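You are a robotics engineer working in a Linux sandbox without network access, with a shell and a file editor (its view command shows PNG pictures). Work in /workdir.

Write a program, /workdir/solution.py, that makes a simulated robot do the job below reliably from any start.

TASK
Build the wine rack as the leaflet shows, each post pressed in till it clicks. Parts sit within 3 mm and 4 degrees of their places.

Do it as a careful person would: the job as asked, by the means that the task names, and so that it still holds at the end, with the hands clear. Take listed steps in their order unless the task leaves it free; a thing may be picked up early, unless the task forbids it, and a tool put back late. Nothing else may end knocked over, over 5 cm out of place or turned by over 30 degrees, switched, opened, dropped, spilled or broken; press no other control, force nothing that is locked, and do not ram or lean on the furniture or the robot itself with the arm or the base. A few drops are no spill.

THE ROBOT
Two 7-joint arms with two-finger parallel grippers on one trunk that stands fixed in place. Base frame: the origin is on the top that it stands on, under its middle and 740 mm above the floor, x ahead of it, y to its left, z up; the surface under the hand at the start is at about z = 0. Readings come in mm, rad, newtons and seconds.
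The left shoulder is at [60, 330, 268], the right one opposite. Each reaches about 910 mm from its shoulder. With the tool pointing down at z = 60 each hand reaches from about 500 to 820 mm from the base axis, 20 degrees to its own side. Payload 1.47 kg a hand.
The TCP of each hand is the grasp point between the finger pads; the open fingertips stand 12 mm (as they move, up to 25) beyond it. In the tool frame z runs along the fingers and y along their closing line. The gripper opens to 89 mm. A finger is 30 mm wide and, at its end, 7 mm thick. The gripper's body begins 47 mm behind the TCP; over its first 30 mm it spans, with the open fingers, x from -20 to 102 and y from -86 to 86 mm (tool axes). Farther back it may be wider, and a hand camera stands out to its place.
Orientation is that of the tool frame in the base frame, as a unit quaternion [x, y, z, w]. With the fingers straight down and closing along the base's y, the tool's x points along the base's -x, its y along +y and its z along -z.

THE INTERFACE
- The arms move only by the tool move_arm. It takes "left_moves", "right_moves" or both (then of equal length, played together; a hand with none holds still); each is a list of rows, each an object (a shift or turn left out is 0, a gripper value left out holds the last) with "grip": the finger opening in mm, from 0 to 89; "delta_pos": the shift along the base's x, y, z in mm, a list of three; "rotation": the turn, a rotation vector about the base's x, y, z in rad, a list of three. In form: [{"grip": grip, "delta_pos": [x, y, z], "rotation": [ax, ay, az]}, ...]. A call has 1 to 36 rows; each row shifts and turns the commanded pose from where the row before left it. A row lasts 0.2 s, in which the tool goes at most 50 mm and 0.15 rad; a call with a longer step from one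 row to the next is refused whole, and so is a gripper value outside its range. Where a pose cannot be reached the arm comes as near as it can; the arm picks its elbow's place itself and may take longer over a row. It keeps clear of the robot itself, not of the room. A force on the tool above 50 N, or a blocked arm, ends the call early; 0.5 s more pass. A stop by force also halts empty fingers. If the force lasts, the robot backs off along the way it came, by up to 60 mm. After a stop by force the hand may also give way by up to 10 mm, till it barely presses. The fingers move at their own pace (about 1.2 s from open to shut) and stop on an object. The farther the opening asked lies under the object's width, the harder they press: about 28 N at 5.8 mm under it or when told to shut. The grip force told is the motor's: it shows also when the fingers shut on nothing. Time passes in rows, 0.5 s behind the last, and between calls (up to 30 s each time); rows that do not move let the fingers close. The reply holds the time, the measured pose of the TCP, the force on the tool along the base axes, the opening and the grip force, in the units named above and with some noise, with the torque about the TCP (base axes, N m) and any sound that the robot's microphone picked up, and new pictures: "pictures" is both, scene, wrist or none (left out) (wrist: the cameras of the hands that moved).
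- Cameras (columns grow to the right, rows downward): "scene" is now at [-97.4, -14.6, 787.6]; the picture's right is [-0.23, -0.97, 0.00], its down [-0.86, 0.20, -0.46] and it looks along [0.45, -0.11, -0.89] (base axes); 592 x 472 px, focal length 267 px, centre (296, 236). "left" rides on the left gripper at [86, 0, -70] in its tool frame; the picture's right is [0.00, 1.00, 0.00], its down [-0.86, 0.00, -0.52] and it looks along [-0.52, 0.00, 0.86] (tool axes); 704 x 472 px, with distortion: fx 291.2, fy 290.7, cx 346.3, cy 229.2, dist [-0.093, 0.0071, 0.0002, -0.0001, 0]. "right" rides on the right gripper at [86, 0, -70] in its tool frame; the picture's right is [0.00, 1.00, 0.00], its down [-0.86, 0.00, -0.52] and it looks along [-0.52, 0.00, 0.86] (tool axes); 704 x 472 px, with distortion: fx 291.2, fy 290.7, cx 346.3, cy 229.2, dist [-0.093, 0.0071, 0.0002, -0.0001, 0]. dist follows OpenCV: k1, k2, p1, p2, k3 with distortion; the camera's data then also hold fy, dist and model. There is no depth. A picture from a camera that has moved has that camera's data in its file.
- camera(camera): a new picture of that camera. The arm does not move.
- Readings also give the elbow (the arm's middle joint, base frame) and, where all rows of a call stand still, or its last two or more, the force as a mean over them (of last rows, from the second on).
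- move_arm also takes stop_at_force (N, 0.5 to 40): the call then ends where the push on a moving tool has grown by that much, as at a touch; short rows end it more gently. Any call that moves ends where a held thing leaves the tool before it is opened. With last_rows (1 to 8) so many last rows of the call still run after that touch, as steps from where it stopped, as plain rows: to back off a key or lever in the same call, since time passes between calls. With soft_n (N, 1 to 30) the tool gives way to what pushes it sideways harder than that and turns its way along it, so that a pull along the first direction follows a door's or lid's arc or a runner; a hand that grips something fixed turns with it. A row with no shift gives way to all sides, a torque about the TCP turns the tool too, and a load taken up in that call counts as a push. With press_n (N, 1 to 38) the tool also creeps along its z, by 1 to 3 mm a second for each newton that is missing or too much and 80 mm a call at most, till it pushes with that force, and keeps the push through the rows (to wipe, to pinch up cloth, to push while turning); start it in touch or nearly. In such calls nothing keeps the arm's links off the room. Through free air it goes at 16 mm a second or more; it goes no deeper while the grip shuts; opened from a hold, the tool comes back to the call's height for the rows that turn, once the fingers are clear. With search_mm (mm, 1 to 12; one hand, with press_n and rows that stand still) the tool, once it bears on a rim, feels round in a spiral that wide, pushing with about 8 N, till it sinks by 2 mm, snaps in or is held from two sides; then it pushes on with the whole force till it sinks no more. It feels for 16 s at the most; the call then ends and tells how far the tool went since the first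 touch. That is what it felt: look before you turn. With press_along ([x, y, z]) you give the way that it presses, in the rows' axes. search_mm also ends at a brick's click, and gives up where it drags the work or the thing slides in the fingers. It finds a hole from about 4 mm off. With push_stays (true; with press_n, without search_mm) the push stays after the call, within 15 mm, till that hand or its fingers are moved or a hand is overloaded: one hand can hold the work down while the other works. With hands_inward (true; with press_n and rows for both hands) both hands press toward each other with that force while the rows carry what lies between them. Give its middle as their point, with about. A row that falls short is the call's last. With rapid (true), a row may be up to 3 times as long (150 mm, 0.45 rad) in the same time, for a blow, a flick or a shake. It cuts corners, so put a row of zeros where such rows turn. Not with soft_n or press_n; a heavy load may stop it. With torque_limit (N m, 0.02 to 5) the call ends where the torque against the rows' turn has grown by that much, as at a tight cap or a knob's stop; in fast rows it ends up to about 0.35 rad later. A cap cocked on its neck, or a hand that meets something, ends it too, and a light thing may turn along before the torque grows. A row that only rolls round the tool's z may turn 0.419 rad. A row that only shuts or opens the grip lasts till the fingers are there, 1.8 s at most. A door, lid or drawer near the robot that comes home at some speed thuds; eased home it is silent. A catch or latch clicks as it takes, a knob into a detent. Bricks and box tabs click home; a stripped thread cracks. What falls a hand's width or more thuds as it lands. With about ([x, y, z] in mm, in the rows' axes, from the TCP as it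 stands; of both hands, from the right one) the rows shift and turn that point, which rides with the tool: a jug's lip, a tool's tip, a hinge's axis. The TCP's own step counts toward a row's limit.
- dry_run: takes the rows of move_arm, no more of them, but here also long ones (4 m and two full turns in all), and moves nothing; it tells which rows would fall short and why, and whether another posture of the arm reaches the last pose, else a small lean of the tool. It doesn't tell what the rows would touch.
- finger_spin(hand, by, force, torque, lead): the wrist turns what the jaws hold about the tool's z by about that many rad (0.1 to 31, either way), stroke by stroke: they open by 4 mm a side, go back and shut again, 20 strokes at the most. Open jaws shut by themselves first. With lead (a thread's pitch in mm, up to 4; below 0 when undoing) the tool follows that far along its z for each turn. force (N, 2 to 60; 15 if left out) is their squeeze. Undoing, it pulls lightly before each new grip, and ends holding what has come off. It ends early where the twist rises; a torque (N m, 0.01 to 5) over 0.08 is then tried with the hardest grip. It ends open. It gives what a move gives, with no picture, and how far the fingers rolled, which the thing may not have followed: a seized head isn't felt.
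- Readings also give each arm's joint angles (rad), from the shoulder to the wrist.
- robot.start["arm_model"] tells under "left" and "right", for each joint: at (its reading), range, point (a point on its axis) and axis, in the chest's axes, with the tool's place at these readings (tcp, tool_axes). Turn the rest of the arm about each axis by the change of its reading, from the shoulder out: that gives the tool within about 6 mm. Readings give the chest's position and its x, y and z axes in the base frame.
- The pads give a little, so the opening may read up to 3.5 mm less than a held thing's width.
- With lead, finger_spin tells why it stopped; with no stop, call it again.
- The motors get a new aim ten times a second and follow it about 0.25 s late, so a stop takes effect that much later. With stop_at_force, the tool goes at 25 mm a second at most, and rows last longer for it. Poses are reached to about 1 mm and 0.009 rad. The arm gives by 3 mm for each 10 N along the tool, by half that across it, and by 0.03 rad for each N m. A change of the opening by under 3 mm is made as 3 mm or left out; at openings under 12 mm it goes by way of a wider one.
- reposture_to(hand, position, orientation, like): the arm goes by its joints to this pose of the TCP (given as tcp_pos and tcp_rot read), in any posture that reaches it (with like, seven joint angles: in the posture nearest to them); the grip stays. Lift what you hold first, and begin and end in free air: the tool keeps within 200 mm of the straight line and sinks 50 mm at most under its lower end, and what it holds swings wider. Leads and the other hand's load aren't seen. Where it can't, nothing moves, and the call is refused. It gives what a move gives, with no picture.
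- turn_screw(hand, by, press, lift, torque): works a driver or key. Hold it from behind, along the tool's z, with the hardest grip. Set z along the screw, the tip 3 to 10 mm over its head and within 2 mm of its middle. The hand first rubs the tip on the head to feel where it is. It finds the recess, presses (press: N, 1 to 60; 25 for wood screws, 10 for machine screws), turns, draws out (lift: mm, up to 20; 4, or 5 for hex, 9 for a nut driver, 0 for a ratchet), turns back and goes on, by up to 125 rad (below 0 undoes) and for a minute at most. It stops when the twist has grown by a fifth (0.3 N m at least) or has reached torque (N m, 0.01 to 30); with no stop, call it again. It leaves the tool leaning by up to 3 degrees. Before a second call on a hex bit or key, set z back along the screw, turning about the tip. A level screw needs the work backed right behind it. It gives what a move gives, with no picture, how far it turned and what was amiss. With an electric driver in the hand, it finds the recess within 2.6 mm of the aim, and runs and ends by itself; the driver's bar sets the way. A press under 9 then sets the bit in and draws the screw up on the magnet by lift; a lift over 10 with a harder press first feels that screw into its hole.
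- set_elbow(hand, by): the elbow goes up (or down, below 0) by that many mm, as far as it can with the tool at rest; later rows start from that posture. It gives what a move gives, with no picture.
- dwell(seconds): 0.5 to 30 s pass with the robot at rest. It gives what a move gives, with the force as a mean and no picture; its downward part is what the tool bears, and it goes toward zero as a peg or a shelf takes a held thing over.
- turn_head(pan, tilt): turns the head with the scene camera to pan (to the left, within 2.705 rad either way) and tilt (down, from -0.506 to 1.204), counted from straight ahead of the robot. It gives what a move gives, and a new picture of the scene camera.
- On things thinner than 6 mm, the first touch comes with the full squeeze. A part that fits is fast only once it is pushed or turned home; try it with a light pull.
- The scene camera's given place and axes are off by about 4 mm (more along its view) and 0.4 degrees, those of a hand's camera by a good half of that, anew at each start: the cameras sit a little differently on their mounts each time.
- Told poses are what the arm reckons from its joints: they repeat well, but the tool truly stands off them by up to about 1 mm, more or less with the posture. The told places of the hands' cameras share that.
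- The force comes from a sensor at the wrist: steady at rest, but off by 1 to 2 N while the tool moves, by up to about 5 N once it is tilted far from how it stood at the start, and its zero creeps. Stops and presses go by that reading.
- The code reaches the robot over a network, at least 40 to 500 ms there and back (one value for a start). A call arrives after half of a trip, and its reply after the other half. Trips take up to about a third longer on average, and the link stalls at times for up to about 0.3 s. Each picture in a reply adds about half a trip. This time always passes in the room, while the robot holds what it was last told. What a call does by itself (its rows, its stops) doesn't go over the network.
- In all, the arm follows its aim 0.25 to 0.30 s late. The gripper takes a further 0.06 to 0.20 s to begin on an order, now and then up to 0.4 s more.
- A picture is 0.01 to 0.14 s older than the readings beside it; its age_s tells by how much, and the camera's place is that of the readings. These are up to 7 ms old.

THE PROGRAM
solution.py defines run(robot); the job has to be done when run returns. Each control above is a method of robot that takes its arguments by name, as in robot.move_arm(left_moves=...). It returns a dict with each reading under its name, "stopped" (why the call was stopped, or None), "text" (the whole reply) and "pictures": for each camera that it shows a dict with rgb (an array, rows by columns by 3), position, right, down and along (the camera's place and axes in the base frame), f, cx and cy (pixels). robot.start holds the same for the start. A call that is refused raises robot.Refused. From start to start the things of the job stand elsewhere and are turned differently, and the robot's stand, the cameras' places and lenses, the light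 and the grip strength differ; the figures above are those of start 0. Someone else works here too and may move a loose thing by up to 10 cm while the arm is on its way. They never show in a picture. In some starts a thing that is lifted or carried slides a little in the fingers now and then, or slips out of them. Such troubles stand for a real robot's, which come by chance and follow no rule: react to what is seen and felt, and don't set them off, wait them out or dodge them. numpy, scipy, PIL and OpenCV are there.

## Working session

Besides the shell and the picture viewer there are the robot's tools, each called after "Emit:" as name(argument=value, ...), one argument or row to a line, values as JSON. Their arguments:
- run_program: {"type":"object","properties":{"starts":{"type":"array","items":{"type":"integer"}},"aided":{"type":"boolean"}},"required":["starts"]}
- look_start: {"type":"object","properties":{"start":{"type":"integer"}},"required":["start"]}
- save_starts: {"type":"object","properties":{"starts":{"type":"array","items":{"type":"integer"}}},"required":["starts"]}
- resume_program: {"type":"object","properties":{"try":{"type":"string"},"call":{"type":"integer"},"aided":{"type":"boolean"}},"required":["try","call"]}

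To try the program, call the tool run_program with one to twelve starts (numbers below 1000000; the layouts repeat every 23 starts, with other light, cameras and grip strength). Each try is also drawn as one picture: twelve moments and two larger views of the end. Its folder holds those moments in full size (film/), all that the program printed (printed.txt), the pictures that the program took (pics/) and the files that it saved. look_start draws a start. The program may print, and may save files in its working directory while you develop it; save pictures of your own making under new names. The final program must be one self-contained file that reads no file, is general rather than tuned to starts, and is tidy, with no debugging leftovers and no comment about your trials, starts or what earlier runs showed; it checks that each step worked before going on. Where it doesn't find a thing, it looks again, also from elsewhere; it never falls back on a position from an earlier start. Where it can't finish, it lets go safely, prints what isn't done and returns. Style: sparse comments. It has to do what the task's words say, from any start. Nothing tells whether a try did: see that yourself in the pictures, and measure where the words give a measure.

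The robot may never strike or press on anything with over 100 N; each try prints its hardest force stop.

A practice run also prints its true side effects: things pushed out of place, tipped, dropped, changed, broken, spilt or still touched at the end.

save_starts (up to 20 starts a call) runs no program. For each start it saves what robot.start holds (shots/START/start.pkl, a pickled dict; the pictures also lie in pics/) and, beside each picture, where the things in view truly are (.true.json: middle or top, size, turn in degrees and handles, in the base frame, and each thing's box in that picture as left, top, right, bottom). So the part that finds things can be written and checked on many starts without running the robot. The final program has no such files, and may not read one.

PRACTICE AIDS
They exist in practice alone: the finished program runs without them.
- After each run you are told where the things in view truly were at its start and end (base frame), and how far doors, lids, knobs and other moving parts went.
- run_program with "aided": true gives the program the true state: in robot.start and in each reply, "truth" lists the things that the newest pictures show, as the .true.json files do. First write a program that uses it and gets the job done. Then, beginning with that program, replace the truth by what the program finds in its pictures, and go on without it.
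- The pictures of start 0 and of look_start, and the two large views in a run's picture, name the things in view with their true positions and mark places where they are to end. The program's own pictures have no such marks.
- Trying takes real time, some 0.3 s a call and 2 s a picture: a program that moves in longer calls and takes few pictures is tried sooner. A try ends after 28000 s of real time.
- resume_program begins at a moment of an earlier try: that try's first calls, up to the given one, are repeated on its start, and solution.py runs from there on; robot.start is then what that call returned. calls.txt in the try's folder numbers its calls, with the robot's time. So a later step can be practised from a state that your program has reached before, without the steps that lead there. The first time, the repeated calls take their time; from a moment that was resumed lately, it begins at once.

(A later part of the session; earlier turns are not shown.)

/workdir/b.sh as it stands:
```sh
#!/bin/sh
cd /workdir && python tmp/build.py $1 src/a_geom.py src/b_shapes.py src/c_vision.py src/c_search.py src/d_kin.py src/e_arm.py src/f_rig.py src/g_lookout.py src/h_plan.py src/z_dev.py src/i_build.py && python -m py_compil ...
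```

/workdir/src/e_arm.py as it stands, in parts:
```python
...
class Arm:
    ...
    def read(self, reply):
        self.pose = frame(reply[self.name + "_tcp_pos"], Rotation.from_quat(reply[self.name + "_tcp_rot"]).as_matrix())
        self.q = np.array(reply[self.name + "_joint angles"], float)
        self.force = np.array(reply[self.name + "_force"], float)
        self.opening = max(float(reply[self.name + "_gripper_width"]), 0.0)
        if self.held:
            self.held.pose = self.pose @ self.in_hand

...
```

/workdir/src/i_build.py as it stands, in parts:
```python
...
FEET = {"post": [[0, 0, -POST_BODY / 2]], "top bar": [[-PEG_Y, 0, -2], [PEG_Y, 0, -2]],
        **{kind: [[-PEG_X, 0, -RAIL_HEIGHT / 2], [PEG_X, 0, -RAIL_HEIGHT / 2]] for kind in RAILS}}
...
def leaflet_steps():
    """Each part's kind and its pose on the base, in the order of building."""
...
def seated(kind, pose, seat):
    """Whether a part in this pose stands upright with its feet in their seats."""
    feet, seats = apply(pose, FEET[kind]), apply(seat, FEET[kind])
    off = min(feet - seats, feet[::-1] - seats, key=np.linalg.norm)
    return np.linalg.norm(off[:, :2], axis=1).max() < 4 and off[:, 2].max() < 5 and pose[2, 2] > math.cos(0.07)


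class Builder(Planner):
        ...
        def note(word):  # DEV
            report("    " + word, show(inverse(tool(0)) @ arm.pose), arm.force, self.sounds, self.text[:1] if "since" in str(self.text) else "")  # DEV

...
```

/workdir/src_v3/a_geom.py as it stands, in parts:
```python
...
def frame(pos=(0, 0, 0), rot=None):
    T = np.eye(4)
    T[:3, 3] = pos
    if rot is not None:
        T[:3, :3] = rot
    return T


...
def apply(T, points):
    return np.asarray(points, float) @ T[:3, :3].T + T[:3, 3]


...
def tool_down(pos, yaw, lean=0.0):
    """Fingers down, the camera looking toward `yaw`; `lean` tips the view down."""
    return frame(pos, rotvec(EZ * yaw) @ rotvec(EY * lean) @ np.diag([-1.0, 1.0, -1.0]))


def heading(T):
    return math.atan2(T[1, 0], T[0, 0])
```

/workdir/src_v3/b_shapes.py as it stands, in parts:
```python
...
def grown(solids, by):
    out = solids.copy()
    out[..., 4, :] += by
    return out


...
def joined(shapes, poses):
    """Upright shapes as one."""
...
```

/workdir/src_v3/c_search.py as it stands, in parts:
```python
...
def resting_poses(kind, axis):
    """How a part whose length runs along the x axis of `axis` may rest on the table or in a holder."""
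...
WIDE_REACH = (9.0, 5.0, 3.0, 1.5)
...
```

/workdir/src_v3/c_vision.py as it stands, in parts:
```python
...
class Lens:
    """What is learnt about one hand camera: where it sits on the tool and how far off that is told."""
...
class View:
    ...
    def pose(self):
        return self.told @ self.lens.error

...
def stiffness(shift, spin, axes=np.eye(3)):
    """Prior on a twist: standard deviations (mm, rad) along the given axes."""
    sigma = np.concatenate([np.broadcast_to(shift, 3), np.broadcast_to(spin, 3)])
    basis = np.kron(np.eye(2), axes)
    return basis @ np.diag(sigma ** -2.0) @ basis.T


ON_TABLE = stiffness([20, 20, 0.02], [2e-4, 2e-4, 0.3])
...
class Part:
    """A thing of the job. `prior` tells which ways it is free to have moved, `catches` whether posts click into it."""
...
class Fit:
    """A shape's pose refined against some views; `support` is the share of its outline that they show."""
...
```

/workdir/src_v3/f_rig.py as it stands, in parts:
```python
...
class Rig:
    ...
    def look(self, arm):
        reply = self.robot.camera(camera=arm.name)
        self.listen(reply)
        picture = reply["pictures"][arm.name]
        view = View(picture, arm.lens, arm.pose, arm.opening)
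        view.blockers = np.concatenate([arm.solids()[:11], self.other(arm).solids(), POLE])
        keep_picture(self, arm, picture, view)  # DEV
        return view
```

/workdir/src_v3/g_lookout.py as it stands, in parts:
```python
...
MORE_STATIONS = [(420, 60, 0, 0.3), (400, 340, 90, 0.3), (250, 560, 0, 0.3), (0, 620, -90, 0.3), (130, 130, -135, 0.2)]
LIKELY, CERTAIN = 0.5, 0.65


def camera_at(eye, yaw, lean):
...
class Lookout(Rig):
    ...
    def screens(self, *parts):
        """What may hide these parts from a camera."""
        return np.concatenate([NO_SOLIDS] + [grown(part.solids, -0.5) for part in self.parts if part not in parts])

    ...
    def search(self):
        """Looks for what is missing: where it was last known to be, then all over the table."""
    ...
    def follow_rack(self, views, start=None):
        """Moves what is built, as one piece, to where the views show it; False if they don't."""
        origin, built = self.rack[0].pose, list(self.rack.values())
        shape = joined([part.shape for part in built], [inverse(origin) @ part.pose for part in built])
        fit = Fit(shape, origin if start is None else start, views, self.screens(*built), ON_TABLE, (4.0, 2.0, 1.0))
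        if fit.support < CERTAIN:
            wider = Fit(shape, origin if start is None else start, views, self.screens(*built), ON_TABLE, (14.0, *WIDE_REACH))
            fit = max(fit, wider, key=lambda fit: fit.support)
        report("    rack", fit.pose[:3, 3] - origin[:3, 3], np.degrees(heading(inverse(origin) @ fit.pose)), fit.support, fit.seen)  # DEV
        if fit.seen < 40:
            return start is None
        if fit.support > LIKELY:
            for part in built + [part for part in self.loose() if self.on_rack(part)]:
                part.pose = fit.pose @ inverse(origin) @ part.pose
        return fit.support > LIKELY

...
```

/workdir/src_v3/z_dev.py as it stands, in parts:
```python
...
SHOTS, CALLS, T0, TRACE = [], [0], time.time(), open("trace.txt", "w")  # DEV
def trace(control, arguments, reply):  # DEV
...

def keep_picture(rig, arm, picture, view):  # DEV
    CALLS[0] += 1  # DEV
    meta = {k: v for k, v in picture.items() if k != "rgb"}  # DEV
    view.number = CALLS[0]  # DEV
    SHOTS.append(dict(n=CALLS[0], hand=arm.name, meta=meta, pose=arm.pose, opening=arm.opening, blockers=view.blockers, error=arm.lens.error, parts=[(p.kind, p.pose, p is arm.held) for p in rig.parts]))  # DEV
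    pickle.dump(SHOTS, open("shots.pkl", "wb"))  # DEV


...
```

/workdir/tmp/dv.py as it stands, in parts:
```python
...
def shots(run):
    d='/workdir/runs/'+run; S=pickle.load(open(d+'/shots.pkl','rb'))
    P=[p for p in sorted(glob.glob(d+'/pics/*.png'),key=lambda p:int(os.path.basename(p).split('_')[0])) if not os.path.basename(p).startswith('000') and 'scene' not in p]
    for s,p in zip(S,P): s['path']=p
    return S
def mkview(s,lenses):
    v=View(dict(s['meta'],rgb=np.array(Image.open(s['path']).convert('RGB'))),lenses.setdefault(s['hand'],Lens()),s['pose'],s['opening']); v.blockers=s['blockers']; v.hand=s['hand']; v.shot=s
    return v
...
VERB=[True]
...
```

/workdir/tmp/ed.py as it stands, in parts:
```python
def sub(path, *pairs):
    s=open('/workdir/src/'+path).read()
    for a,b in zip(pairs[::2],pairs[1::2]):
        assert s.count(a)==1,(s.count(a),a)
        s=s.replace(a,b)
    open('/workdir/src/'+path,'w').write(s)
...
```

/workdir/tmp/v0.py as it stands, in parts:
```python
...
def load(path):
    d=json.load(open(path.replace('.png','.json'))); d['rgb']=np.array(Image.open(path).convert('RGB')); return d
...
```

```bash
cd /workdir/tmp && cat > a1.py <<'EOF'
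from fake import *
import g_lookout,h_plan,i_build; from i_build import *
import re
VERB[0]=False
for m in (g_lookout,h_plan,i_build): m.report=c_search.report; m.show=show; m.CALLS=[0]
def arr(s): return np.array([float(x) for x in re.search(r'\[([^\]]*)\]',s)[1].split()])
STEPS=[("base", np.eye(4))] + leaflet_steps()
def cases(run):
    L=open(f'/workdir/runs/{run}/trace.txt').read().split('\n'); S=shots(run); lenses={}
    for s in S:
        l=lenses.setdefault(s['hand'],Lens()); ax=np.array([s['meta'][k] for k in('right','down','along')]).T
        l.note(inverse(s['pose'])@frame(s['meta']['position'],Rotation.from_matrix(ax).as_matrix()))
    for i,l in enumerate(L):
        if l.startswith('STEP'): n=int(l.split()[1])
        if l.startswith('   #'): call=int(l.split()[0][1:])
        if l.startswith('    down'):
            mine=[s for s in S if s['n']<call][-2:]; after=next((s for s in S if s['n']>call),None)
            se=[arr(x) for x in L[i+1:i+4] if x.startswith('    search')]
            nxt=next((k for k in range(i,len(L)) if L[k].startswith('STEP')),len(L))
            si=[arr(x) for x in L[i+1:nxt] if x.startswith('    sits')]
            yield n,mine,lenses,arr(l),se,si
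def rack_of(s):
    P=[Part(k,p) for k,p,h in s['parts']]; held=[p for p,(k,_,h) in zip(P,s['parts']) if h][0]
    base=[p for p in P if p.kind=='base'][0]; R={0:base}
    for n,(k,T) in enumerate(STEPS):
        for p in P:
            if n and p is not held and p.kind==k and seated(k,p.pose,base.pose@T): R[n]=p
    return P,R,held
PRI={'a':ON_TABLE,'z':stiffness([20,20,1.5],[2e-4,2e-4,.3]),'zt':stiffness([20,20,1.5],[.004,.004,.3])}
if __name__=='__main__':
    out=[]
    for run in sys.argv[1:]:
        for n,mine,lenses,dn,se,si in cases(run):
            s=mine[-1]; v=mkview(s,lenses); v.lens.error=s['error']; P,R,held=rack_of(s)
            built=list(R.values()); o=R[0].pose; shape=joined([p.shape for p in built],[inverse(o)@p.pose for p in built])
            scr=np.concatenate([grown(p.solids,-.5) for p in P if p not in built]); r={}
            foot=apply(STEPS[n][1],np.mean(FEET[STEPS[n][0]],0))+[0,0,14]
            ax=tool_down([0,0,0],heading(v.tool)+np.pi)[:3,:3]
            for k,pr in PRI.items():
                f=Fit(shape,o,[v],scr,pr,(4.,2.,1.)); r[k]=np.r_[apply(f.pose,foot)@ax,f.support]
            out.append(dict(run=run,n=n,kind=STEPS[n][0],dn=dn,se=se,si=si,r=r,ax=ax,base=o,hand=s['hand']))
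    pickle.dump(out,open('a1_%s.pkl'%sys.argv[1],'wb'))
EOF
R=$(ls ../runs | grep -E "^02[01]_"); A=$(echo $R | cut -d' ' -f1-10); B=$(echo $R | cut -d' ' -f11-); (python a1.py $A & python a1.py $B; wait); cat > a2.py <<'EOF'
import pickle,glob,numpy as np
np.set_printoptions(precision=2,suppress=True,linewidth=170)
O=sum((pickle.load(open(f,'rb')) for f in sorted(glob.glob('a1_*.pkl'))),[])
for k in ('a','z','zt'): print(k,'support',np.percentile([o['r'][k][3] for o in O],[0,2,10,50,90]))
for kind in ('rail','post','bar'):
    for k in ('z','zt'):
        for hit in (0,1):
            d=np.array([o['r'][k][:3]-o['r']['a'][:3] for o in O if kind in o['kind'] and bool(o['se'])==hit]); print(kind,k,'search' if hit else 'direct',len(d),d.mean(0),d.std(0))
for o in O:
    if o['se'] and o['kind']!='top bar' and o['dn'][2]<-12.4: print(o['run'][4:],o['hand'][0],o['n'],o['kind'][:4],o['dn'][:3],o['se'][0][:3],(o['r']['z']-o['r']['a']),(o['r']['zt']-o['r']['a']))
EOF
python a2.py
```

```text
a support [0.62 0.69 0.75 0.84 0.9 ]
z support [0.62 0.73 0.77 0.86 0.92]
zt support [0.66 0.75 0.79 0.87 0.93]
rail z direct 93 [ 0.02 -0.01 -0.23] [0.33 0.41 0.54]
rail z search 36 [ 0.14  0.11 -0.45] [0.55 0.51 0.51]
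rail zt direct 93 [-0.14  0.05 -0.26] [0.52 0.53 0.61]
rail zt search 36 [-0.01  0.13 -0.42] [0.54 0.67 0.5 ]
post z direct 141 [ 0.1  -0.03 -0.21] [0.21 0.24 0.52]
post z search 25 [ 0.15  0.04 -0.34] [0.17 0.13 0.3 ]
post zt direct 141 [ 0.08  0.01 -0.21] [0.34 0.29 0.66]
post zt search 25 [ 0.14  0.08 -0.36] [0.24 0.24 0.45]
bar z direct 29 [ 0.17  0.02 -0.23] [0.41 0.45 0.81]
bar z search 16 [ 0.2  -0.03 -0.28] [0.38 0.29 0.52]
bar zt direct 29 [-0.06  0.12 -0.33] [0.35 0.49 0.84]
bar zt search 16 [-0.07 -0.1  -0.42] [0.68 0.6  0.64]
start48 r 4 post [  0.2   -0.79 -13.09] [-0.37  0.35  0.43] [ 0.27  0.08 -0.49  0.01] [ 0.3   0.14 -0.73  0.02]
start48 r 7 neck [ -1.03  -1.07 -13.31] [-2.6   2.49 -0.8 ] [ 0.03 -0.32 -0.61  0.02] [-0.36 -0.3  -1.    0.03]
start48 r 14 bott [ -3.81  -0.63 -13.83] [-1.64 -2.83  0.51] [ 0.32  0.57 -0.95  0.01] [ 0.61 -0.76 -0.82  0.05]
start51 r 2 bott [  0.2   -0.26 -14.82] [-0.72 -2.27 -1.21] [ 1.53 -1.43 -1.32  0.15] [ 1.1  -1.87 -0.92  0.19]
start51 r 4 post [  0.03  -0.64 -13.31] [ 0.12 -0.57 -1.21] [ 0.2   0.13 -0.34  0.01] [ 0.19  0.14 -0.35  0.01]
start51 r 5 post [ -0.76  -0.3  -14.05] [ 0.32  0.14 -0.86] [ 0.2  -0.24 -0.58  0.04] [ 0.43 -0.14 -1.51  0.06]
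start51 l 7 neck [ -0.29  -0.07 -13.47] [-1.39 -1.15  1.53] [-0.01 -0.02 -0.05 -0.  ] [ 0.07  0.13 -0.24  0.  ]
start51 r 14 bott [ -4.29  -0.61 -14.97] [-1.97 -1.09 -8.03] [ 0.37  0.73 -1.77  0.02] [-0.09  1.14 -1.35  0.03]
start51 r 14 bott [ -4.52  -0.63 -14.6 ] [ 2.15 -1.7  -2.06] [ 0.45  0.55 -1.28  0.01] [ 0.02  1.01 -0.93  0.01]
start53 r 4 post [ -2.58   0.34 -12.72] [ 0.33  2.18 -0.76] [ 0.26 -0.15 -0.42  0.05] [ 0.26 -0.15 -0.4   0.05]
start53 r 5 post [  0.04   0.83 -12.71] [-0.31 -0.32  0.69] [ 0.22  0.26 -0.48  0.02] [ 0.11  0.32 -0.62  0.04]
start60 l 1 neck [ -0.05   0.51 -13.36] [ 6.66 -4.2   1.43] [ 0.01 -0.02  0.06 -0.  ] [-0.   -0.08 -0.16  0.  ]
start60 l 2 bott [ -0.15  -0.09 -14.92] [ 3.83 -1.82 -0.13] [ 0.88 -1.21 -1.07  0.12] [ 0.86 -1.24 -0.76  0.13]
start60 l 7 neck [ -3.01   0.87 -13.25] [ 0.6   1.08 -0.45] [ 0.03  0.1  -0.16 -0.  ] [-0.21  0.29 -0.19 -0.  ]
start60 l 8 bott [ -3.31   0.04 -13.1 ] [-0.11  1.05 -0.5 ] [ 0.08  0.09 -0.24  0.  ] [-0.14 -0.04 -0.55  0.01]
start64 r 3 post [ -2.89   0.23 -12.46] [-2.74 -3.25  1.07] [ 0.02  0.01 -0.05  0.  ] [ 0.05 -0.03 -0.13  0.  ]
start72 r 1 neck [  1.57   0.41 -13.29] [ 5.27 -1.91  1.19] [ 1.97  0.22 -0.71  0.07] [ 1.8   0.18 -0.79  0.07]
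start72 l 14 bott [ -0.31   0.39 -13.08] [-2.43 -0.59 -0.47] [ 0.11  0.3  -0.71  0.03] [ 0.16 -0.12 -0.74  0.03]
start75 r 3 post [  0.68   0.01 -12.63] [-1.09  0.15 -0.52] [ 0.09 -0.12 -0.74  0.05] [ 0.07 -0.34 -0.39  0.09]
start75 r 4 post [  1.24  -0.78 -13.78] [-1.43  0.84  0.51] [ 0.16 -0.2  -0.44  0.02] [ 0.08 -0.27 -0.87  0.05]
start75 l 14 bott [ -0.28   0.23 -12.44] [-2.02 -1.83  0.56] [ 0.04 -0.26 -0.47  0.01] [-0.   -0.77 -0.29  0.02]
start77 l 4 post [  0.71   0.57 -12.63] [ 0.02  0.5  -0.13] [ 0.04  0.06 -0.12  0.  ] [ 0.02  0.17 -0.03  0.01]
start77 l 7 neck [ -2.59  -0.3  -12.46] [-0.46 -0.27  0.85] [-0.   -0.04 -0.07 -0.  ] [-0.25  0.04 -0.77  0.01]
start77 l 13 neck [ -0.29   0.27 -13.47] [-0.8  -0.08 -0.47] [0.   0.06 0.11 0.  ] [ 0.43  0.92 -0.07  0.02]
start79 l 3 post [  0.42  -0.57 -12.5 ] [ 2.17  3.62 -0.09] [ 0.06  0.06 -0.1   0.  ] [-0.02  0.14 -0.07  0.01]
start79 l 6 post [  0.52  -0.61 -12.48] [ 0.69 -1.59 -0.38] [-0.02  0.09  0.16  0.  ] [-0.01  0.12  0.14  0.  ]
start79 l 11 post [ -2.64   0.29 -12.44] [-1.05  0.86 -0.96] [ 0.45  0.33 -0.96  0.02] [ 0.27  0.93 -0.45  0.03]
start80 l 10 post [ -0.77  -1.08 -12.76] [-0.24  0.45 -1.16] [-0.1   0.04  0.14  0.  ] [-0.12 -0.    0.35  0.01]
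start83 l 6 post [  0.41  -1.15 -13.73] [-1.46  2.59 -1.18] [ 0.05  0.21 -0.67  0.05] [-0.    0.25 -0.34  0.05]
start83 l 8 bott [  0.36  -0.68 -14.34] [-1.51 -2.25 -6.44] [ 0.12  0.44 -0.78  0.01] [-0.32  0.77 -0.65  0.01]
start83 l 8 bott [ -0.34  -0.94 -14.39] [-2.02 -1.71 -6.7 ] [ 0.04  0.15 -0.27  0.  ] [-0.51  0.42 -0.4   0.  ]
start83 l 8 bott [ -0.89  -0.31 -14.3 ] [-2.36 -0.09 -6.72] [ 0.12  0.39 -0.66  0.01] [-0.34  0.72 -0.64  0.01]
start83 l 8 bott [ -1.38  -0.16 -14.54] [-1.03  0.03 -0.68] [ 0.08  0.39 -0.67  0.01] [-0.4   0.75 -0.67  0.01]
start84 l 2 bott [ -0.4   -0.01 -12.81] [-1.64  0.56  0.19] [ 0.24  0.29 -0.26  0.01] [ 0.12  0.32 -0.    0.01]
start84 l 8 bott [  0.09  -0.52 -12.85] [-1.25 -0.16  0.24] [ 0.01  0.06 -0.1  -0.  ] [-0.1   0.22  0.11  0.  ]
start84 r 12 post [ -8.67  -0.57 -13.5 ] [ -7.63  -2.29 -11.58] [ 0.54  0.06 -0.79  0.05] [ 0.81 -0.12 -1.08  0.1 ]
start84 r 12 post [ -7.72  -0.49 -13.55] [-0.5  -0.31 -2.35] [ 0.57  0.06 -0.84  0.05] [ 0.78 -0.14 -1.12  0.12]
start84 r 14 bott [ -0.33  -0.32 -15.51] [-2.99 -0.83 -8.31] [-0.05  0.22 -0.63  0.01] [-0.5   0.37 -0.65  0.01]
start86 l 7 neck [  0.34  -0.78 -12.56] [-2.69 -2.33 -0.06] [-0.08 -0.18 -0.32  0.01] [-0.32 -0.58 -0.06  0.01]
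start86 r 14 bott [ -0.1    0.54 -12.98] [-1.06  1.02  0.02] [0.01 0.07 0.19 0.  ] [-0.1  -0.24  0.39  0.  ]
start89 l 8 bott [ -0.    -0.05 -12.63] [-2.49  0.83  0.77] [ 0.04  0.83 -0.98  0.12] [-0.01  0.51 -1.25  0.14]
start90 l 4 post [  1.22   0.33 -12.61] [ 0.83 -0.53 -0.31] [ 0.01  0.03 -0.04  0.  ] [0.04 0.24 0.14 0.01]
start91 l 4 post [  0.17   0.74 -12.61] [-0.65 -0.47  0.59] [ 0.02  0.04 -0.13  0.  ] [ 0.03  0.12 -0.05  0.01]
```

```bash
cd /workdir/tmp && python - <<'EOF'
from ed import *
sub('g_lookout.py','''        fit = Fit(shape, origin if start is None else start, views, self.screens(*built), ON_TABLE, (4.0, 2.0, 1.0))
        if fit.support < CERTAIN:
            wider = Fit(shape, origin if start is None else start, views, self.screens(*built), ON_TABLE, (14.0, *WIDE_REACH))
''','''        guess = resting_poses("base", origin if start is None else start)[0]
        fit = Fit(shape, guess, views, self.screens(*built), UPRIGHT, (4.0, 2.0, 1.0))
        if fit.support < CERTAIN:
            wider = Fit(shape, guess, views, self.screens(*built), UPRIGHT, (14.0, *WIDE_REACH))
''',
'''LIKELY, CERTAIN = 0.5, 0.65
''','''LIKELY, CERTAIN = 0.5, 0.65
UPRIGHT = stiffness([20, 20, 1.5], [2e-4, 2e-4, 0.3])
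''')
sub('f_rig.py','keep_picture(self, arm, picture, view)  # DEV','keep_picture(self, arm, picture, view, reply)  # DEV')
sub('z_dev.py','def keep_picture(rig, arm, picture, view):','def keep_picture(rig, arm, picture, view, reply):',
'SHOTS.append(dict(n=CALLS[0],','SHOTS.append(dict(n=CALLS[0], truth=reply.get("truth"),')
EOF
cd .. && ./b.sh && head -c 700 shots/0/pics/000_scene.true.json; df -h /workdir | tail -1; rm -rf runs/016*/pics runs/019*/pics
```

```text
2139 solution.py
{"time_s": 0.0, "things": [{"name": "wine rack base", "centre": [338.0, -184.0, 18.0], "size": [270.0, 176.0, 36.0], "yaw": 58.0, "tilt": 0, "foot_top_z": [0.0, 36.0], "box": [266, 190, 357, 256]}, {"name": "neck rail", "centre": [314.0, 33.0, 18.0], "size": [250.0, 22.0, 36.0], "yaw": -2.0, "tilt": 0, "foot_top_z": [0.0, 36.0], "box": [242, 204, 260, 278]}, {"name": "bottle rail", "centre": [301.0, -393.0, 18.0], "size": [250.0, 22.0, 36.0], "yaw": -1.0, "tilt": 0, "foot_top_z": [0.0, 36.0], "box": [359, 185, 376, 216]}, {"name": "neck rail", "centre": [92.0, 71.0, 18.0], "size": [250.0, 22.0, 36.0], "yaw": -97.0, "tilt": 0, "foot_top_z": [0.0, 36.0], "box": [203, 300, 293, 319]}, {"name": /dev/vda        252G  3.5G   78G   5% /
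```

Emit:
run_program(
  starts=[100,109,93,99,95,110,104,105],
  aided=true,
)

```text
start 100: the program ran to its end; ended at 698 s after 432 calls; force stops 0; side effects: none; picture: runs/023_start100/film.png
truly, at the start (base frame, mm): wine rack base middle [296.0, 175.0, 18.0], turned 175.0 degrees; neck rail middle [317.0, 336.0, 18.0], turned 11.0 degrees; bottle rail middle [351.0, -12.0, 18.0], turned 15.0 degrees; neck rail middle [245.0, 411.0, 18.0], turned -7.0 degrees; bottle rail middle [120.0, -83.0, 18.0], turned 73.0 degrees; neck rail middle [297.0, 472.0, 18.0], turned -1.0 degrees; bottle rail middle [354.0, -116.0, 18.0], turned 11.0 degrees; top bar middle [343.0, 595.0, 20.0], turned -90.0 degrees; top bar middle [323.0, -341.0, 16.0], turned 104.0 degrees; rack post middle [245.0, 535.0, 51.0], turned -90.0 degrees; rack post middle [310.0, 535.0, 51.0], turned -90.0 degrees; rack post middle [245.0, -215.0, 51.0], turned -90.0 degrees; rack post middle [310.0, -215.0, 51.0], turned -90.0 degrees; rack post middle [375.0, 535.0, 51.0], turned -90.0 degrees; rack post middle [440.0, 535.0, 51.0], turned -90.0 degrees; rack post middle [375.0, -215.0, 51.0], turned -90.0 degrees
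truly, at the end (base frame, mm): wine rack base middle [296.0, 176.0, 18.0], turned 175.0 degrees; neck rail middle [302.0, 241.0, 40.0], turned -5.0 degrees; bottle rail middle [291.0, 111.0, 40.0], turned -5.0 degrees; neck rail middle [302.0, 241.0, 142.0], turned -5.0 degrees; bottle rail middle [291.0, 111.0, 142.0], turned 175.0 degrees; neck rail middle [302.0, 241.0, 244.0], turned -5.0 degrees; bottle rail middle [292.0, 111.0, 244.0], turned -5.0 degrees; top bar middle [406.0, 167.0, 264.0], turned 175.0 degrees; top bar middle [187.0, 185.0, 264.0], turned 175.0 degrees; rack post middle [400.0, 101.0, 91.0], turned 105.0 degrees; rack post middle [193.0, 250.0, 91.0], turned -97.0 degrees; rack post middle [412.0, 231.0, 91.0], turned -14.0 degrees; rack post middle [182.0, 121.0, 193.0], turned -70.0 degrees; rack post middle [181.0, 121.0, 91.0], turned -171.0 degrees; rack post middle [412.0, 232.0, 193.0], turned -121.0 degrees; rack post middle [193.0, 250.0, 193.0], turned -53.0 degrees
The wine rack is built.

start 109: the program ran to its end; ended at 641 s after 448 calls; force stops 0; side effects: none; picture: runs/023_start109/film.png
truly, at the start (base frame, mm): wine rack base middle [290.0, 167.0, 18.0], turned -76.0 degrees; neck rail middle [356.0, 354.0, 18.0], turned 2.0 degrees; bottle rail middle [572.0, 206.0, 18.0], turned 142.0 degrees; neck rail middle [299.0, 459.0, 18.0], turned 1.0 degrees; bottle rail middle [382.0, -89.0, 18.0], turned 11.0 degrees; neck rail middle [324.0, 660.0, 18.0], turned 6.0 degrees; bottle rail middle [390.0, -361.0, 18.0], turned -23.0 degrees; top bar middle [358.0, 416.0, 16.0], turned 92.0 degrees; top bar middle [92.0, -107.0, 16.0], turned 174.0 degrees; rack post middle [245.0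, 535.0, 51.0], turned -90.0 degrees; rack post middle [310.0, 535.0, 51.0], turned -90.0 degrees; rack post middle [245.0, -215.0, 51.0], turned -90.0 degrees; rack post middle [310.0, -215.0, 51.0], turned -90.0 degrees; rack post middle [375.0, 535.0, 51.0], turned -90.0 degrees; rack post middle [440.0, 535.0, 51.0], turned -90.0 degrees; rack post middle [375.0, -215.0, 51.0], turned -90.0 degrees
truly, at the end (base frame, mm): wine rack base middle [287.0, 167.0, 18.0], turned -78.0 degrees; neck rail middle [350.0, 181.0, 40.0], turned -77.0 degrees; bottle rail middle [223.0, 153.0, 40.0], turned 102.0 degrees; neck rail middle [350.0, 181.0, 142.0], turned -77.0 degrees; bottle rail middle [223.0, 153.0, 142.0], turned 102.0 degrees; neck rail middle [350.0, 182.0, 244.0], turned -77.0 degrees; bottle rail middle [223.0, 152.0, 244.0], turned 103.0 degrees; top bar middle [310.0, 60.0, 264.0], turned 103.0 degrees; top bar middle [262.0, 275.0, 264.0], turned -77.0 degrees; rack post middle [327.0, 288.0, 91.0], turned -137.0 degrees; rack post middle [247.0, 46.0, 91.0], turned -171.0 degrees; rack post middle [199.0, 260.0, 193.0], turned -49.0 degrees; rack post middle [326.0, 289.0, 193.0], turned -21.0 degrees; rack post middle [374.0, 74.0, 91.0], turned -75.0 degrees; rack post middle [200.0, 261.0, 91.0], turned -153.0 degrees; rack post middle [247.0, 45.0, 193.0], turned -93.0 degrees
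The wine rack is built.

start 93: the program ran to its end; ended at 771 s after 541 calls; force stops 0; side effects: none; picture: runs/023_start93/film.png
truly, at the start (base frame, mm): wine rack base middle [234.0, 81.0, 18.0], turned 93.0 degrees; neck rail middle [414.0, 74.0, 18.0], turned -115.0 degrees; bottle rail middle [242.0, -114.0, 18.0], turned 179.0 degrees; neck rail middle [356.0, 272.0, 18.0], turned -8.0 degrees; bottle rail middle [273.0, -181.0, 18.0], turned -1.0 degrees; neck rail middle [302.0, 379.0, 18.0], turned 3.0 degrees; bottle rail middle [329.0, -254.0, 18.0], turned 5.0 degrees; top bar middle [261.0, 521.0, 19.0], turned -58.0 degrees; top bar middle [370.0, -478.0, 16.0], turned 52.0 degrees; rack post middle [245.0, 435.0, 51.0], turned -90.0 degrees; rack post middle [310.0, 435.0, 51.0], turned -90.0 degrees; rack post middle [245.0, -315.0, 51.0], turned -90.0 degrees; rack post middle [310.0, -315.0, 51.0], turned -90.0 degrees; rack post middle [375.0, 435.0, 51.0], turned -90.0 degrees; rack post middle [440.0, 435.0, 51.0], turned -90.0 degrees; rack post middle [375.0, -315.0, 51.0], turned -90.0 degrees
truly, at the end (base frame, mm): wine rack base middle [234.0, 81.0, 18.0], turned 93.0 degrees; neck rail middle [299.0, 85.0, 40.0], turned -87.0 degrees; bottle rail middle [169.0, 78.0, 142.0], turned 93.0 degrees; neck rail middle [299.0, 85.0, 142.0], turned -87.0 degrees; bottle rail middle [169.0, 78.0, 40.0], turned 93.0 degrees; neck rail middle [299.0, 84.0, 244.0], turned -87.0 degrees; bottle rail middle [169.0, 78.0, 244.0], turned 93.0 degrees; top bar middle [240.0, -28.0, 264.0], turned -87.0 degrees; top bar middle [227.0, 191.0, 264.0], turned -87.0 degrees; rack post middle [163.0, 188.0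, 193.0], turned -173.0 degrees; rack post middle [292.0, 195.0, 91.0], turned -169.0 degrees; rack post middle [163.0, 188.0, 91.0], turned 159.0 degrees; rack post middle [292.0, 195.0, 193.0], turned -19.0 degrees; rack post middle [305.0, -25.0, 91.0], turned -127.0 degrees; rack post middle [175.0, -32.0, 91.0], turned -113.0 degrees; rack post middle [175.0, -32.0, 193.0], turned -35.0 degrees
The wine rack is built.

start 99: the program ran to its end; ended at 664 s after 455 calls; force stops 0; side effects: none; picture: runs/023_start99/film.png
truly, at the start (base frame, mm): wine rack base middle [206.0, -84.0, 18.0], turned 67.0 degrees; neck rail middle [414.0, -1.0, 18.0], turned 93.0 degrees; bottle rail middle [483.0, 37.0, 18.0], turned -81.0 degrees; neck rail middle [221.0, 174.0, 18.0], turned 180.0 degrees; bottle rail middle [340.0, -285.0, 18.0], turned -8.0 degrees; neck rail middle [471.0, 263.0, 18.0], turned 12.0 degrees; bottle rail middle [416.0, -356.0, 18.0], turned 179.0 degrees; top bar middle [401.0, 495.0, 16.0], turned 70.0 degrees; top bar middle [343.0, -475.0, 20.0], turned -90.0 degrees; rack post middle [245.0, 335.0, 51.0], turned -90.0 degrees; rack post middle [310.0, 335.0, 51.0], turned -90.0 degrees; rack post middle [245.0, -415.0, 51.0], turned -90.0 degrees; rack post middle [310.0, -415.0, 51.0], turned -90.0 degrees; rack post middle [375.0, 335.0, 51.0], turned -90.0 degrees; rack post middle [440.0, 335.0, 51.0], turned -90.0 degrees; rack post middle [375.0, -415.0, 51.0], turned -90.0 degrees
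truly, at the end (base frame, mm): wine rack base middle [206.0, -84.0, 18.0], turned 67.0 degrees; neck rail middle [266.0, -110.0, 142.0], turned 67.0 degrees; bottle rail middle [146.0, -58.0, 142.0], turned -113.0 degrees; neck rail middle [266.0, -110.0, 40.0], turned 67.0 degrees; bottle rail middle [146.0, -58.0, 40.0], turned 67.0 degrees; neck rail middle [265.0, -110.0, 244.0], turned -113.0 degrees; bottle rail middle [146.0, -58.0, 244.0], turned -113.0 degrees; top bar middle [163.0, -186.0, 264.0], turned 67.0 degrees; top bar middle [248.0, 17.0, 264.0], turned -113.0 degrees; rack post middle [309.0, -9.0, 193.0], turned -162.0 degrees; rack post middle [103.0, -159.0, 193.0], turned -74.0 degrees; rack post middle [189.0, 43.0, 193.0], turned -18.0 degrees; rack post middle [189.0, 43.0, 91.0], turned 2.0 degrees; rack post middle [223.0, -211.0, 193.0], turned -151.0 degrees; rack post middle [223.0, -211.0, 91.0], turned -165.0 degrees; rack post middle [309.0, -8.0, 91.0], turned -112.0 degrees
The wine rack is built.

start 95: the program ran to its end; ended at 692 s after 460 calls; force stops 0; side effects: none; picture: runs/023_start95/film.png
truly, at the start (base frame, mm): wine rack base middle [261.0, 117.0, 18.0], turned -10.0 degrees; neck rail middle [335.0, 274.0, 18.0], turned 0.0 degrees; bottle rail middle [373.0, -117.0, 18.0], turned -34.0 degrees; neck rail middle [384.0, 321.0, 18.0], turned -2.0 degrees; bottle rail middle [517.0, -203.0, 18.0], turned -92.0 degrees; neck rail middle [310.0, 379.0, 18.0], turned 2.0 degrees; bottle rail middle [291.0, -249.0, 18.0], turned 8.0 degrees; top bar middle [183.0, 528.0, 16.0], turned 110.0 degrees; top bar middle [429.0, -439.0, 11.0], turned 105.0 degrees; rack post middle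 [245.0, 435.0, 51.0], turned -90.0 degrees; rack post middle [310.0, 435.0, 51.0], turned -90.0 degrees; rack post middle [245.0, -315.0, 51.0], turned -90.0 degrees; rack post middle [310.0, -315.0, 51.0], turned -90.0 degrees; rack post middle [375.0, 435.0, 51.0], turned -90.0 degrees; rack post middle [440.0, 435.0, 51.0], turned -90.0 degrees; rack post middle [375.0, -315.0, 51.0], turned -90.0 degrees
truly, at the end (base frame, mm): wine rack base middle [261.0, 117.0, 18.0], turned -10.0 degrees; neck rail middle [273.0, 181.0, 40.0], turned -10.0 degrees; bottle rail middle [251.0, 54.0, 142.0], turned -10.0 degrees; neck rail middle [273.0, 181.0, 142.0], turned -10.0 degrees; bottle rail middle [250.0, 53.0, 40.0], turned -10.0 degrees; neck rail middle [274.0, 182.0, 244.0], turned -10.0 degrees; bottle rail middle [251.0, 54.0, 244.0], turned -10.0 degrees; top bar middle [370.0, 99.0, 264.0], turned -10.0 degrees; top bar middle [154.0, 137.0, 264.0], turned -10.0 degrees; rack post middle [359.0, 34.0, 193.0], turned -99.0 degrees; rack post middle [142.0, 73.0, 91.0], turned 164.0 degrees; rack post middle [382.0, 162.0, 193.0], turned -55.0 degrees; rack post middle [165.0, 201.0, 91.0], turned 63.0 degrees; rack post middle [382.0, 162.0, 91.0], turned -127.0 degrees; rack post middle [359.0, 34.0, 91.0], turned 84.0 degrees; rack post middle [165.0, 200.0, 193.0], turned 158.0 degrees
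The wine rack is built.

start 110: the program ran to its end; ended at 1118 s after 692 calls; force stops 0; side effects: none; picture: runs/023_start110/film.png
truly, at the start (base frame, mm): wine rack base middle [299.0, -133.0, 18.0], turned -178.0 degrees; neck rail middle [561.0, 232.0, 18.0], turned 68.0 degrees; bottle rail middle [289.0, -310.0, 18.0], turned 177.0 degrees; neck rail middle [306.0, 156.0, 18.0], turned -9.0 degrees; bottle rail middle [355.0, -373.0, 18.0], turned -178.0 degrees; neck rail middle [212.0, 74.0, 18.0], turned 9.0 degrees; bottle rail middle [144.0, -460.0, 18.0], turned -173.0 degrees; top bar middle [552.0, 29.0, 16.0], turned -54.0 degrees; top bar middle [229.0, -654.0, 16.0], turned 116.0 degrees; rack post middle [245.0, 235.0, 51.0], turned -90.0 degrees; rack post middle [310.0, 235.0, 51.0], turned -90.0 degrees; rack post middle [245.0, -515.0, 51.0], turned -90.0 degrees; rack post middle [310.0, -515.0, 51.0], turned -90.0 degrees; rack post middle [375.0, 235.0, 51.0], turned -90.0 degrees; rack post middle [440.0, 235.0, 51.0], turned -90.0 degrees; rack post middle [375.0, -515.0, 51.0], turned -90.0 degrees
truly, at the end (base frame, mm): wine rack base middle [292.0, -138.0, 18.0], turned -179.0 degrees; neck rail middle [294.0, -203.0, 40.0], turned 1.0 degrees; bottle rail middle [291.0, -73.0, 142.0], turned -179.0 degrees; neck rail middle [294.0, -203.0, 142.0], turned 2.0 degrees; bottle rail middle [291.0, -73.0, 40.0], turned -179.0 degrees; neck rail middle [294.0, -203.0, 244.0], turned -178.0 degrees; bottle rail middle [767.0, -111.0, 11.0], turned 143.0 degrees; top bar middle [552.0, 29.0, 16.0], turned -54.0 degrees; top bar middle [229.0, -654.0, 16.0], turned 116.0 degrees; rack post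 middle [401.0, -70.0, 193.0], turned -147.0 degrees; rack post middle [184.0, -206.0, 91.0], turned -177.0 degrees; rack post middle [181.0, -76.0, 91.0], turned -70.0 degrees; rack post middle [404.0, -200.0, 193.0], turned -36.0 degrees; rack post middle [404.0, -201.0, 91.0], turned -124.0 degrees; rack post middle [401.0, -71.0, 91.0], turned -135.0 degrees; rack post middle [181.0, -76.0, 193.0], turned 8.0 degrees
Not done, as the right arm found no free way. Still to be put in: 1 x bottle rail, 2 x top bar

start 104: the program ran to its end; ended at 916 s after 611 calls; force stops 0; side effects: none; picture: runs/023_start104/film.png
truly, at the start (base frame, mm): wine rack base middle [462.0, 7.0, 18.0], turned 2.0 degrees; neck rail middle [442.0, 142.0, 18.0], turned 175.0 degrees; bottle rail middle [365.0, -201.0, 18.0], turned -19.0 degrees; neck rail middle [486.0, 205.0, 18.0], turned -173.0 degrees; bottle rail middle [386.0, -329.0, 18.0], turned -8.0 degrees; neck rail middle [390.0, 275.0, 18.0], turned -178.0 degrees; bottle rail middle [176.0, -125.0, 18.0], turned 105.0 degrees; top bar middle [141.0, 54.0, 16.0], turned -68.0 degrees; rack post middle [245.0, 335.0, 51.0], turned -90.0 degrees; rack post middle [310.0, 335.0, 51.0], turned -90.0 degrees; rack post middle [245.0, -415.0, 51.0], turned -90.0 degrees; rack post middle [310.0, -415.0, 51.0], turned -90.0 degrees; rack post middle [375.0, 335.0, 51.0], turned -90.0 degrees; rack post middle [440.0, 335.0, 51.0], turned -90.0 degrees; rack post middle [375.0, -415.0, 51.0], turned -90.0 degrees; rack post middle [440.0, -415.0, 51.0], turned -90.0 degrees
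truly, at the end (base frame, mm): wine rack base middle [462.0, 7.0, 18.0], turned 2.0 degrees; neck rail middle [464.0, -58.0, 40.0], turned -178.0 degrees; bottle rail middle [459.0, 72.0, 40.0], turned 2.0 degrees; neck rail middle [464.0, -57.0, 142.0], turned -178.0 degrees; bottle rail middle [460.0, 72.0, 142.0], turned 2.0 degrees; neck rail middle [464.0, -58.0, 244.0], turned -178.0 degrees; bottle rail middle [460.0, 72.0, 244.0], turned -178.0 degrees; top bar middle [352.0, 3.0, 264.0], turned 2.0 degrees; top bar middle [573.0, 11.0, 264.0], turned 2.0 degrees; rack post middle [350.0, 68.0, 193.0], turned -82.0 degrees; rack post middle [570.0, 75.0, 193.0], turned 132.0 degrees; rack post middle [354.0, -61.0, 91.0], turned 179.0 degrees; rack post middle [349.0, 68.0, 91.0], turned -124.0 degrees; rack post middle [354.0, -61.0, 193.0], turned -42.0 degrees
The wine rack is built.

start 105: the program ran to its end; ended at 1031 s after 555 calls; force stops 0; side effects: none; picture: runs/023_start105/film.png
truly, at the start (base frame, mm): wine rack base middle [426.0, -10.0, 18.0], turned 84.0 degrees; neck rail middle [240.0, 445.0, 18.0], turned 36.0 degrees; bottle rail middle [343.0, -215.0, 18.0], turned -12.0 degrees; neck rail middle [439.0, 223.0, 18.0], turned 152.0 degrees; bottle rail middle [332.0, -298.0, 18.0], turned 4.0 degrees; neck rail middle [194.0, 32.0, 18.0], turned -50.0 degrees; bottle rail middle [357.0, -353.0, 18.0], turned -5.0 degrees; top bar middle [454.0, 464.0, 16.0], turned -112.0 degrees; top bar middle [327.0, -570.0, 11.0], turned 121.0 degrees; rack post middle [245.0, 335.0, 51.0], turned -90.0 degrees; rack post middle [310.0, 335.0, 51.0], turned -90.0 degrees; rack post middle [245.0, -415.0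, 51.0], turned -90.0 degrees; rack post middle [310.0, -415.0, 51.0], turned -90.0 degrees; rack post middle [375.0, 335.0, 51.0], turned -90.0 degrees; rack post middle [440.0, 335.0, 51.0], turned -90.0 degrees; rack post middle [375.0, -415.0, 51.0], turned -90.0 degrees
truly, at the end (base frame, mm): wine rack base middle [426.0, -10.0, 18.0], turned 84.0 degrees; neck rail middle [491.0, -16.0, 142.0], turned -96.0 degrees; bottle rail middle [361.0, -3.0, 40.0], turned 84.0 degrees; neck rail middle [491.0, -17.0, 40.0], turned 84.0 degrees; bottle rail middle [361.0, -2.0, 142.0], turned 84.0 degrees; neck rail middle [491.0, -16.0, 244.0], turned -96.0 degrees; bottle rail middle [361.0, -2.0, 244.0], turned 84.0 degrees; top bar middle [438.0, 100.0, 264.0], turned -96.0 degrees; top bar middle [414.0, -118.0, 264.0], turned 84.0 degrees; rack post middle [373.0, 107.0, 193.0], turned -104.0 degrees; rack post middle [373.0, 107.0, 91.0], turned -158.0 degrees; rack post middle [503.0, 93.0, 193.0], turned 65.0 degrees; rack post middle [349.0, -112.0, 193.0], turned -33.0 degrees; rack post middle [479.0, -126.0, 91.0], turned -141.0 degrees; rack post middle [503.0, 93.0, 91.0], turned -133.0 degrees; rack post middle [480.0, -126.0, 193.0], turned -130.0 degrees
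The wine rack is built.
```

```bash
cd /workdir && ls && ls tries 2>/dev/null | tail -20; cat tmp/tr.sh; wc -l src/*
```

```text
__pycache__
b.sh
pics
runs
shots
solution.py
src
src_v1
src_v2
src_v3
start0
tmp
x.sh
#!/bin/sh
# compact trace: steps, setbacks, notable events
for d in "$@"; do echo "== $d"; awk '/^STEP/{printf "\n%s:", $2} /SETBACK|PLAIN|REFUSED|leant|passed its limit|out of reach/{s=$0; sub(/^ +/,"",s); if (s ~ /^#/) {n=$1; sub(/.*w[0-9.]+ \[/,"",s); s=n " " s}; printf " <%s>", substr(s,1,70)} /^    search/{printf " search"} /^    thumb/{printf " thumb"} /^  pick/{printf " %s", substr($2,1,1)} /^    rack/{gsub(/[][]/," "); if (($2*$2+$3*$3)>6 && $6>0.5) printf " rack(%.0f,%.0f,%.1f°)",$2,$3,$5}' /workdir/runs/$d/trace.txt | tr '\n' '|' | sed 's/|/ | /g'; echo; done
    73 src/a_geom.py
   273 src/b_shapes.py
   180 src/c_search.py
   327 src/c_vision.py
   109 src/d_kin.py
   215 src/e_arm.py
   148 src/f_rig.py
   210 src/g_lookout.py
   189 src/h_plan.py
   397 src/i_build.py
    29 src/z_dev.py
  2150 total
```

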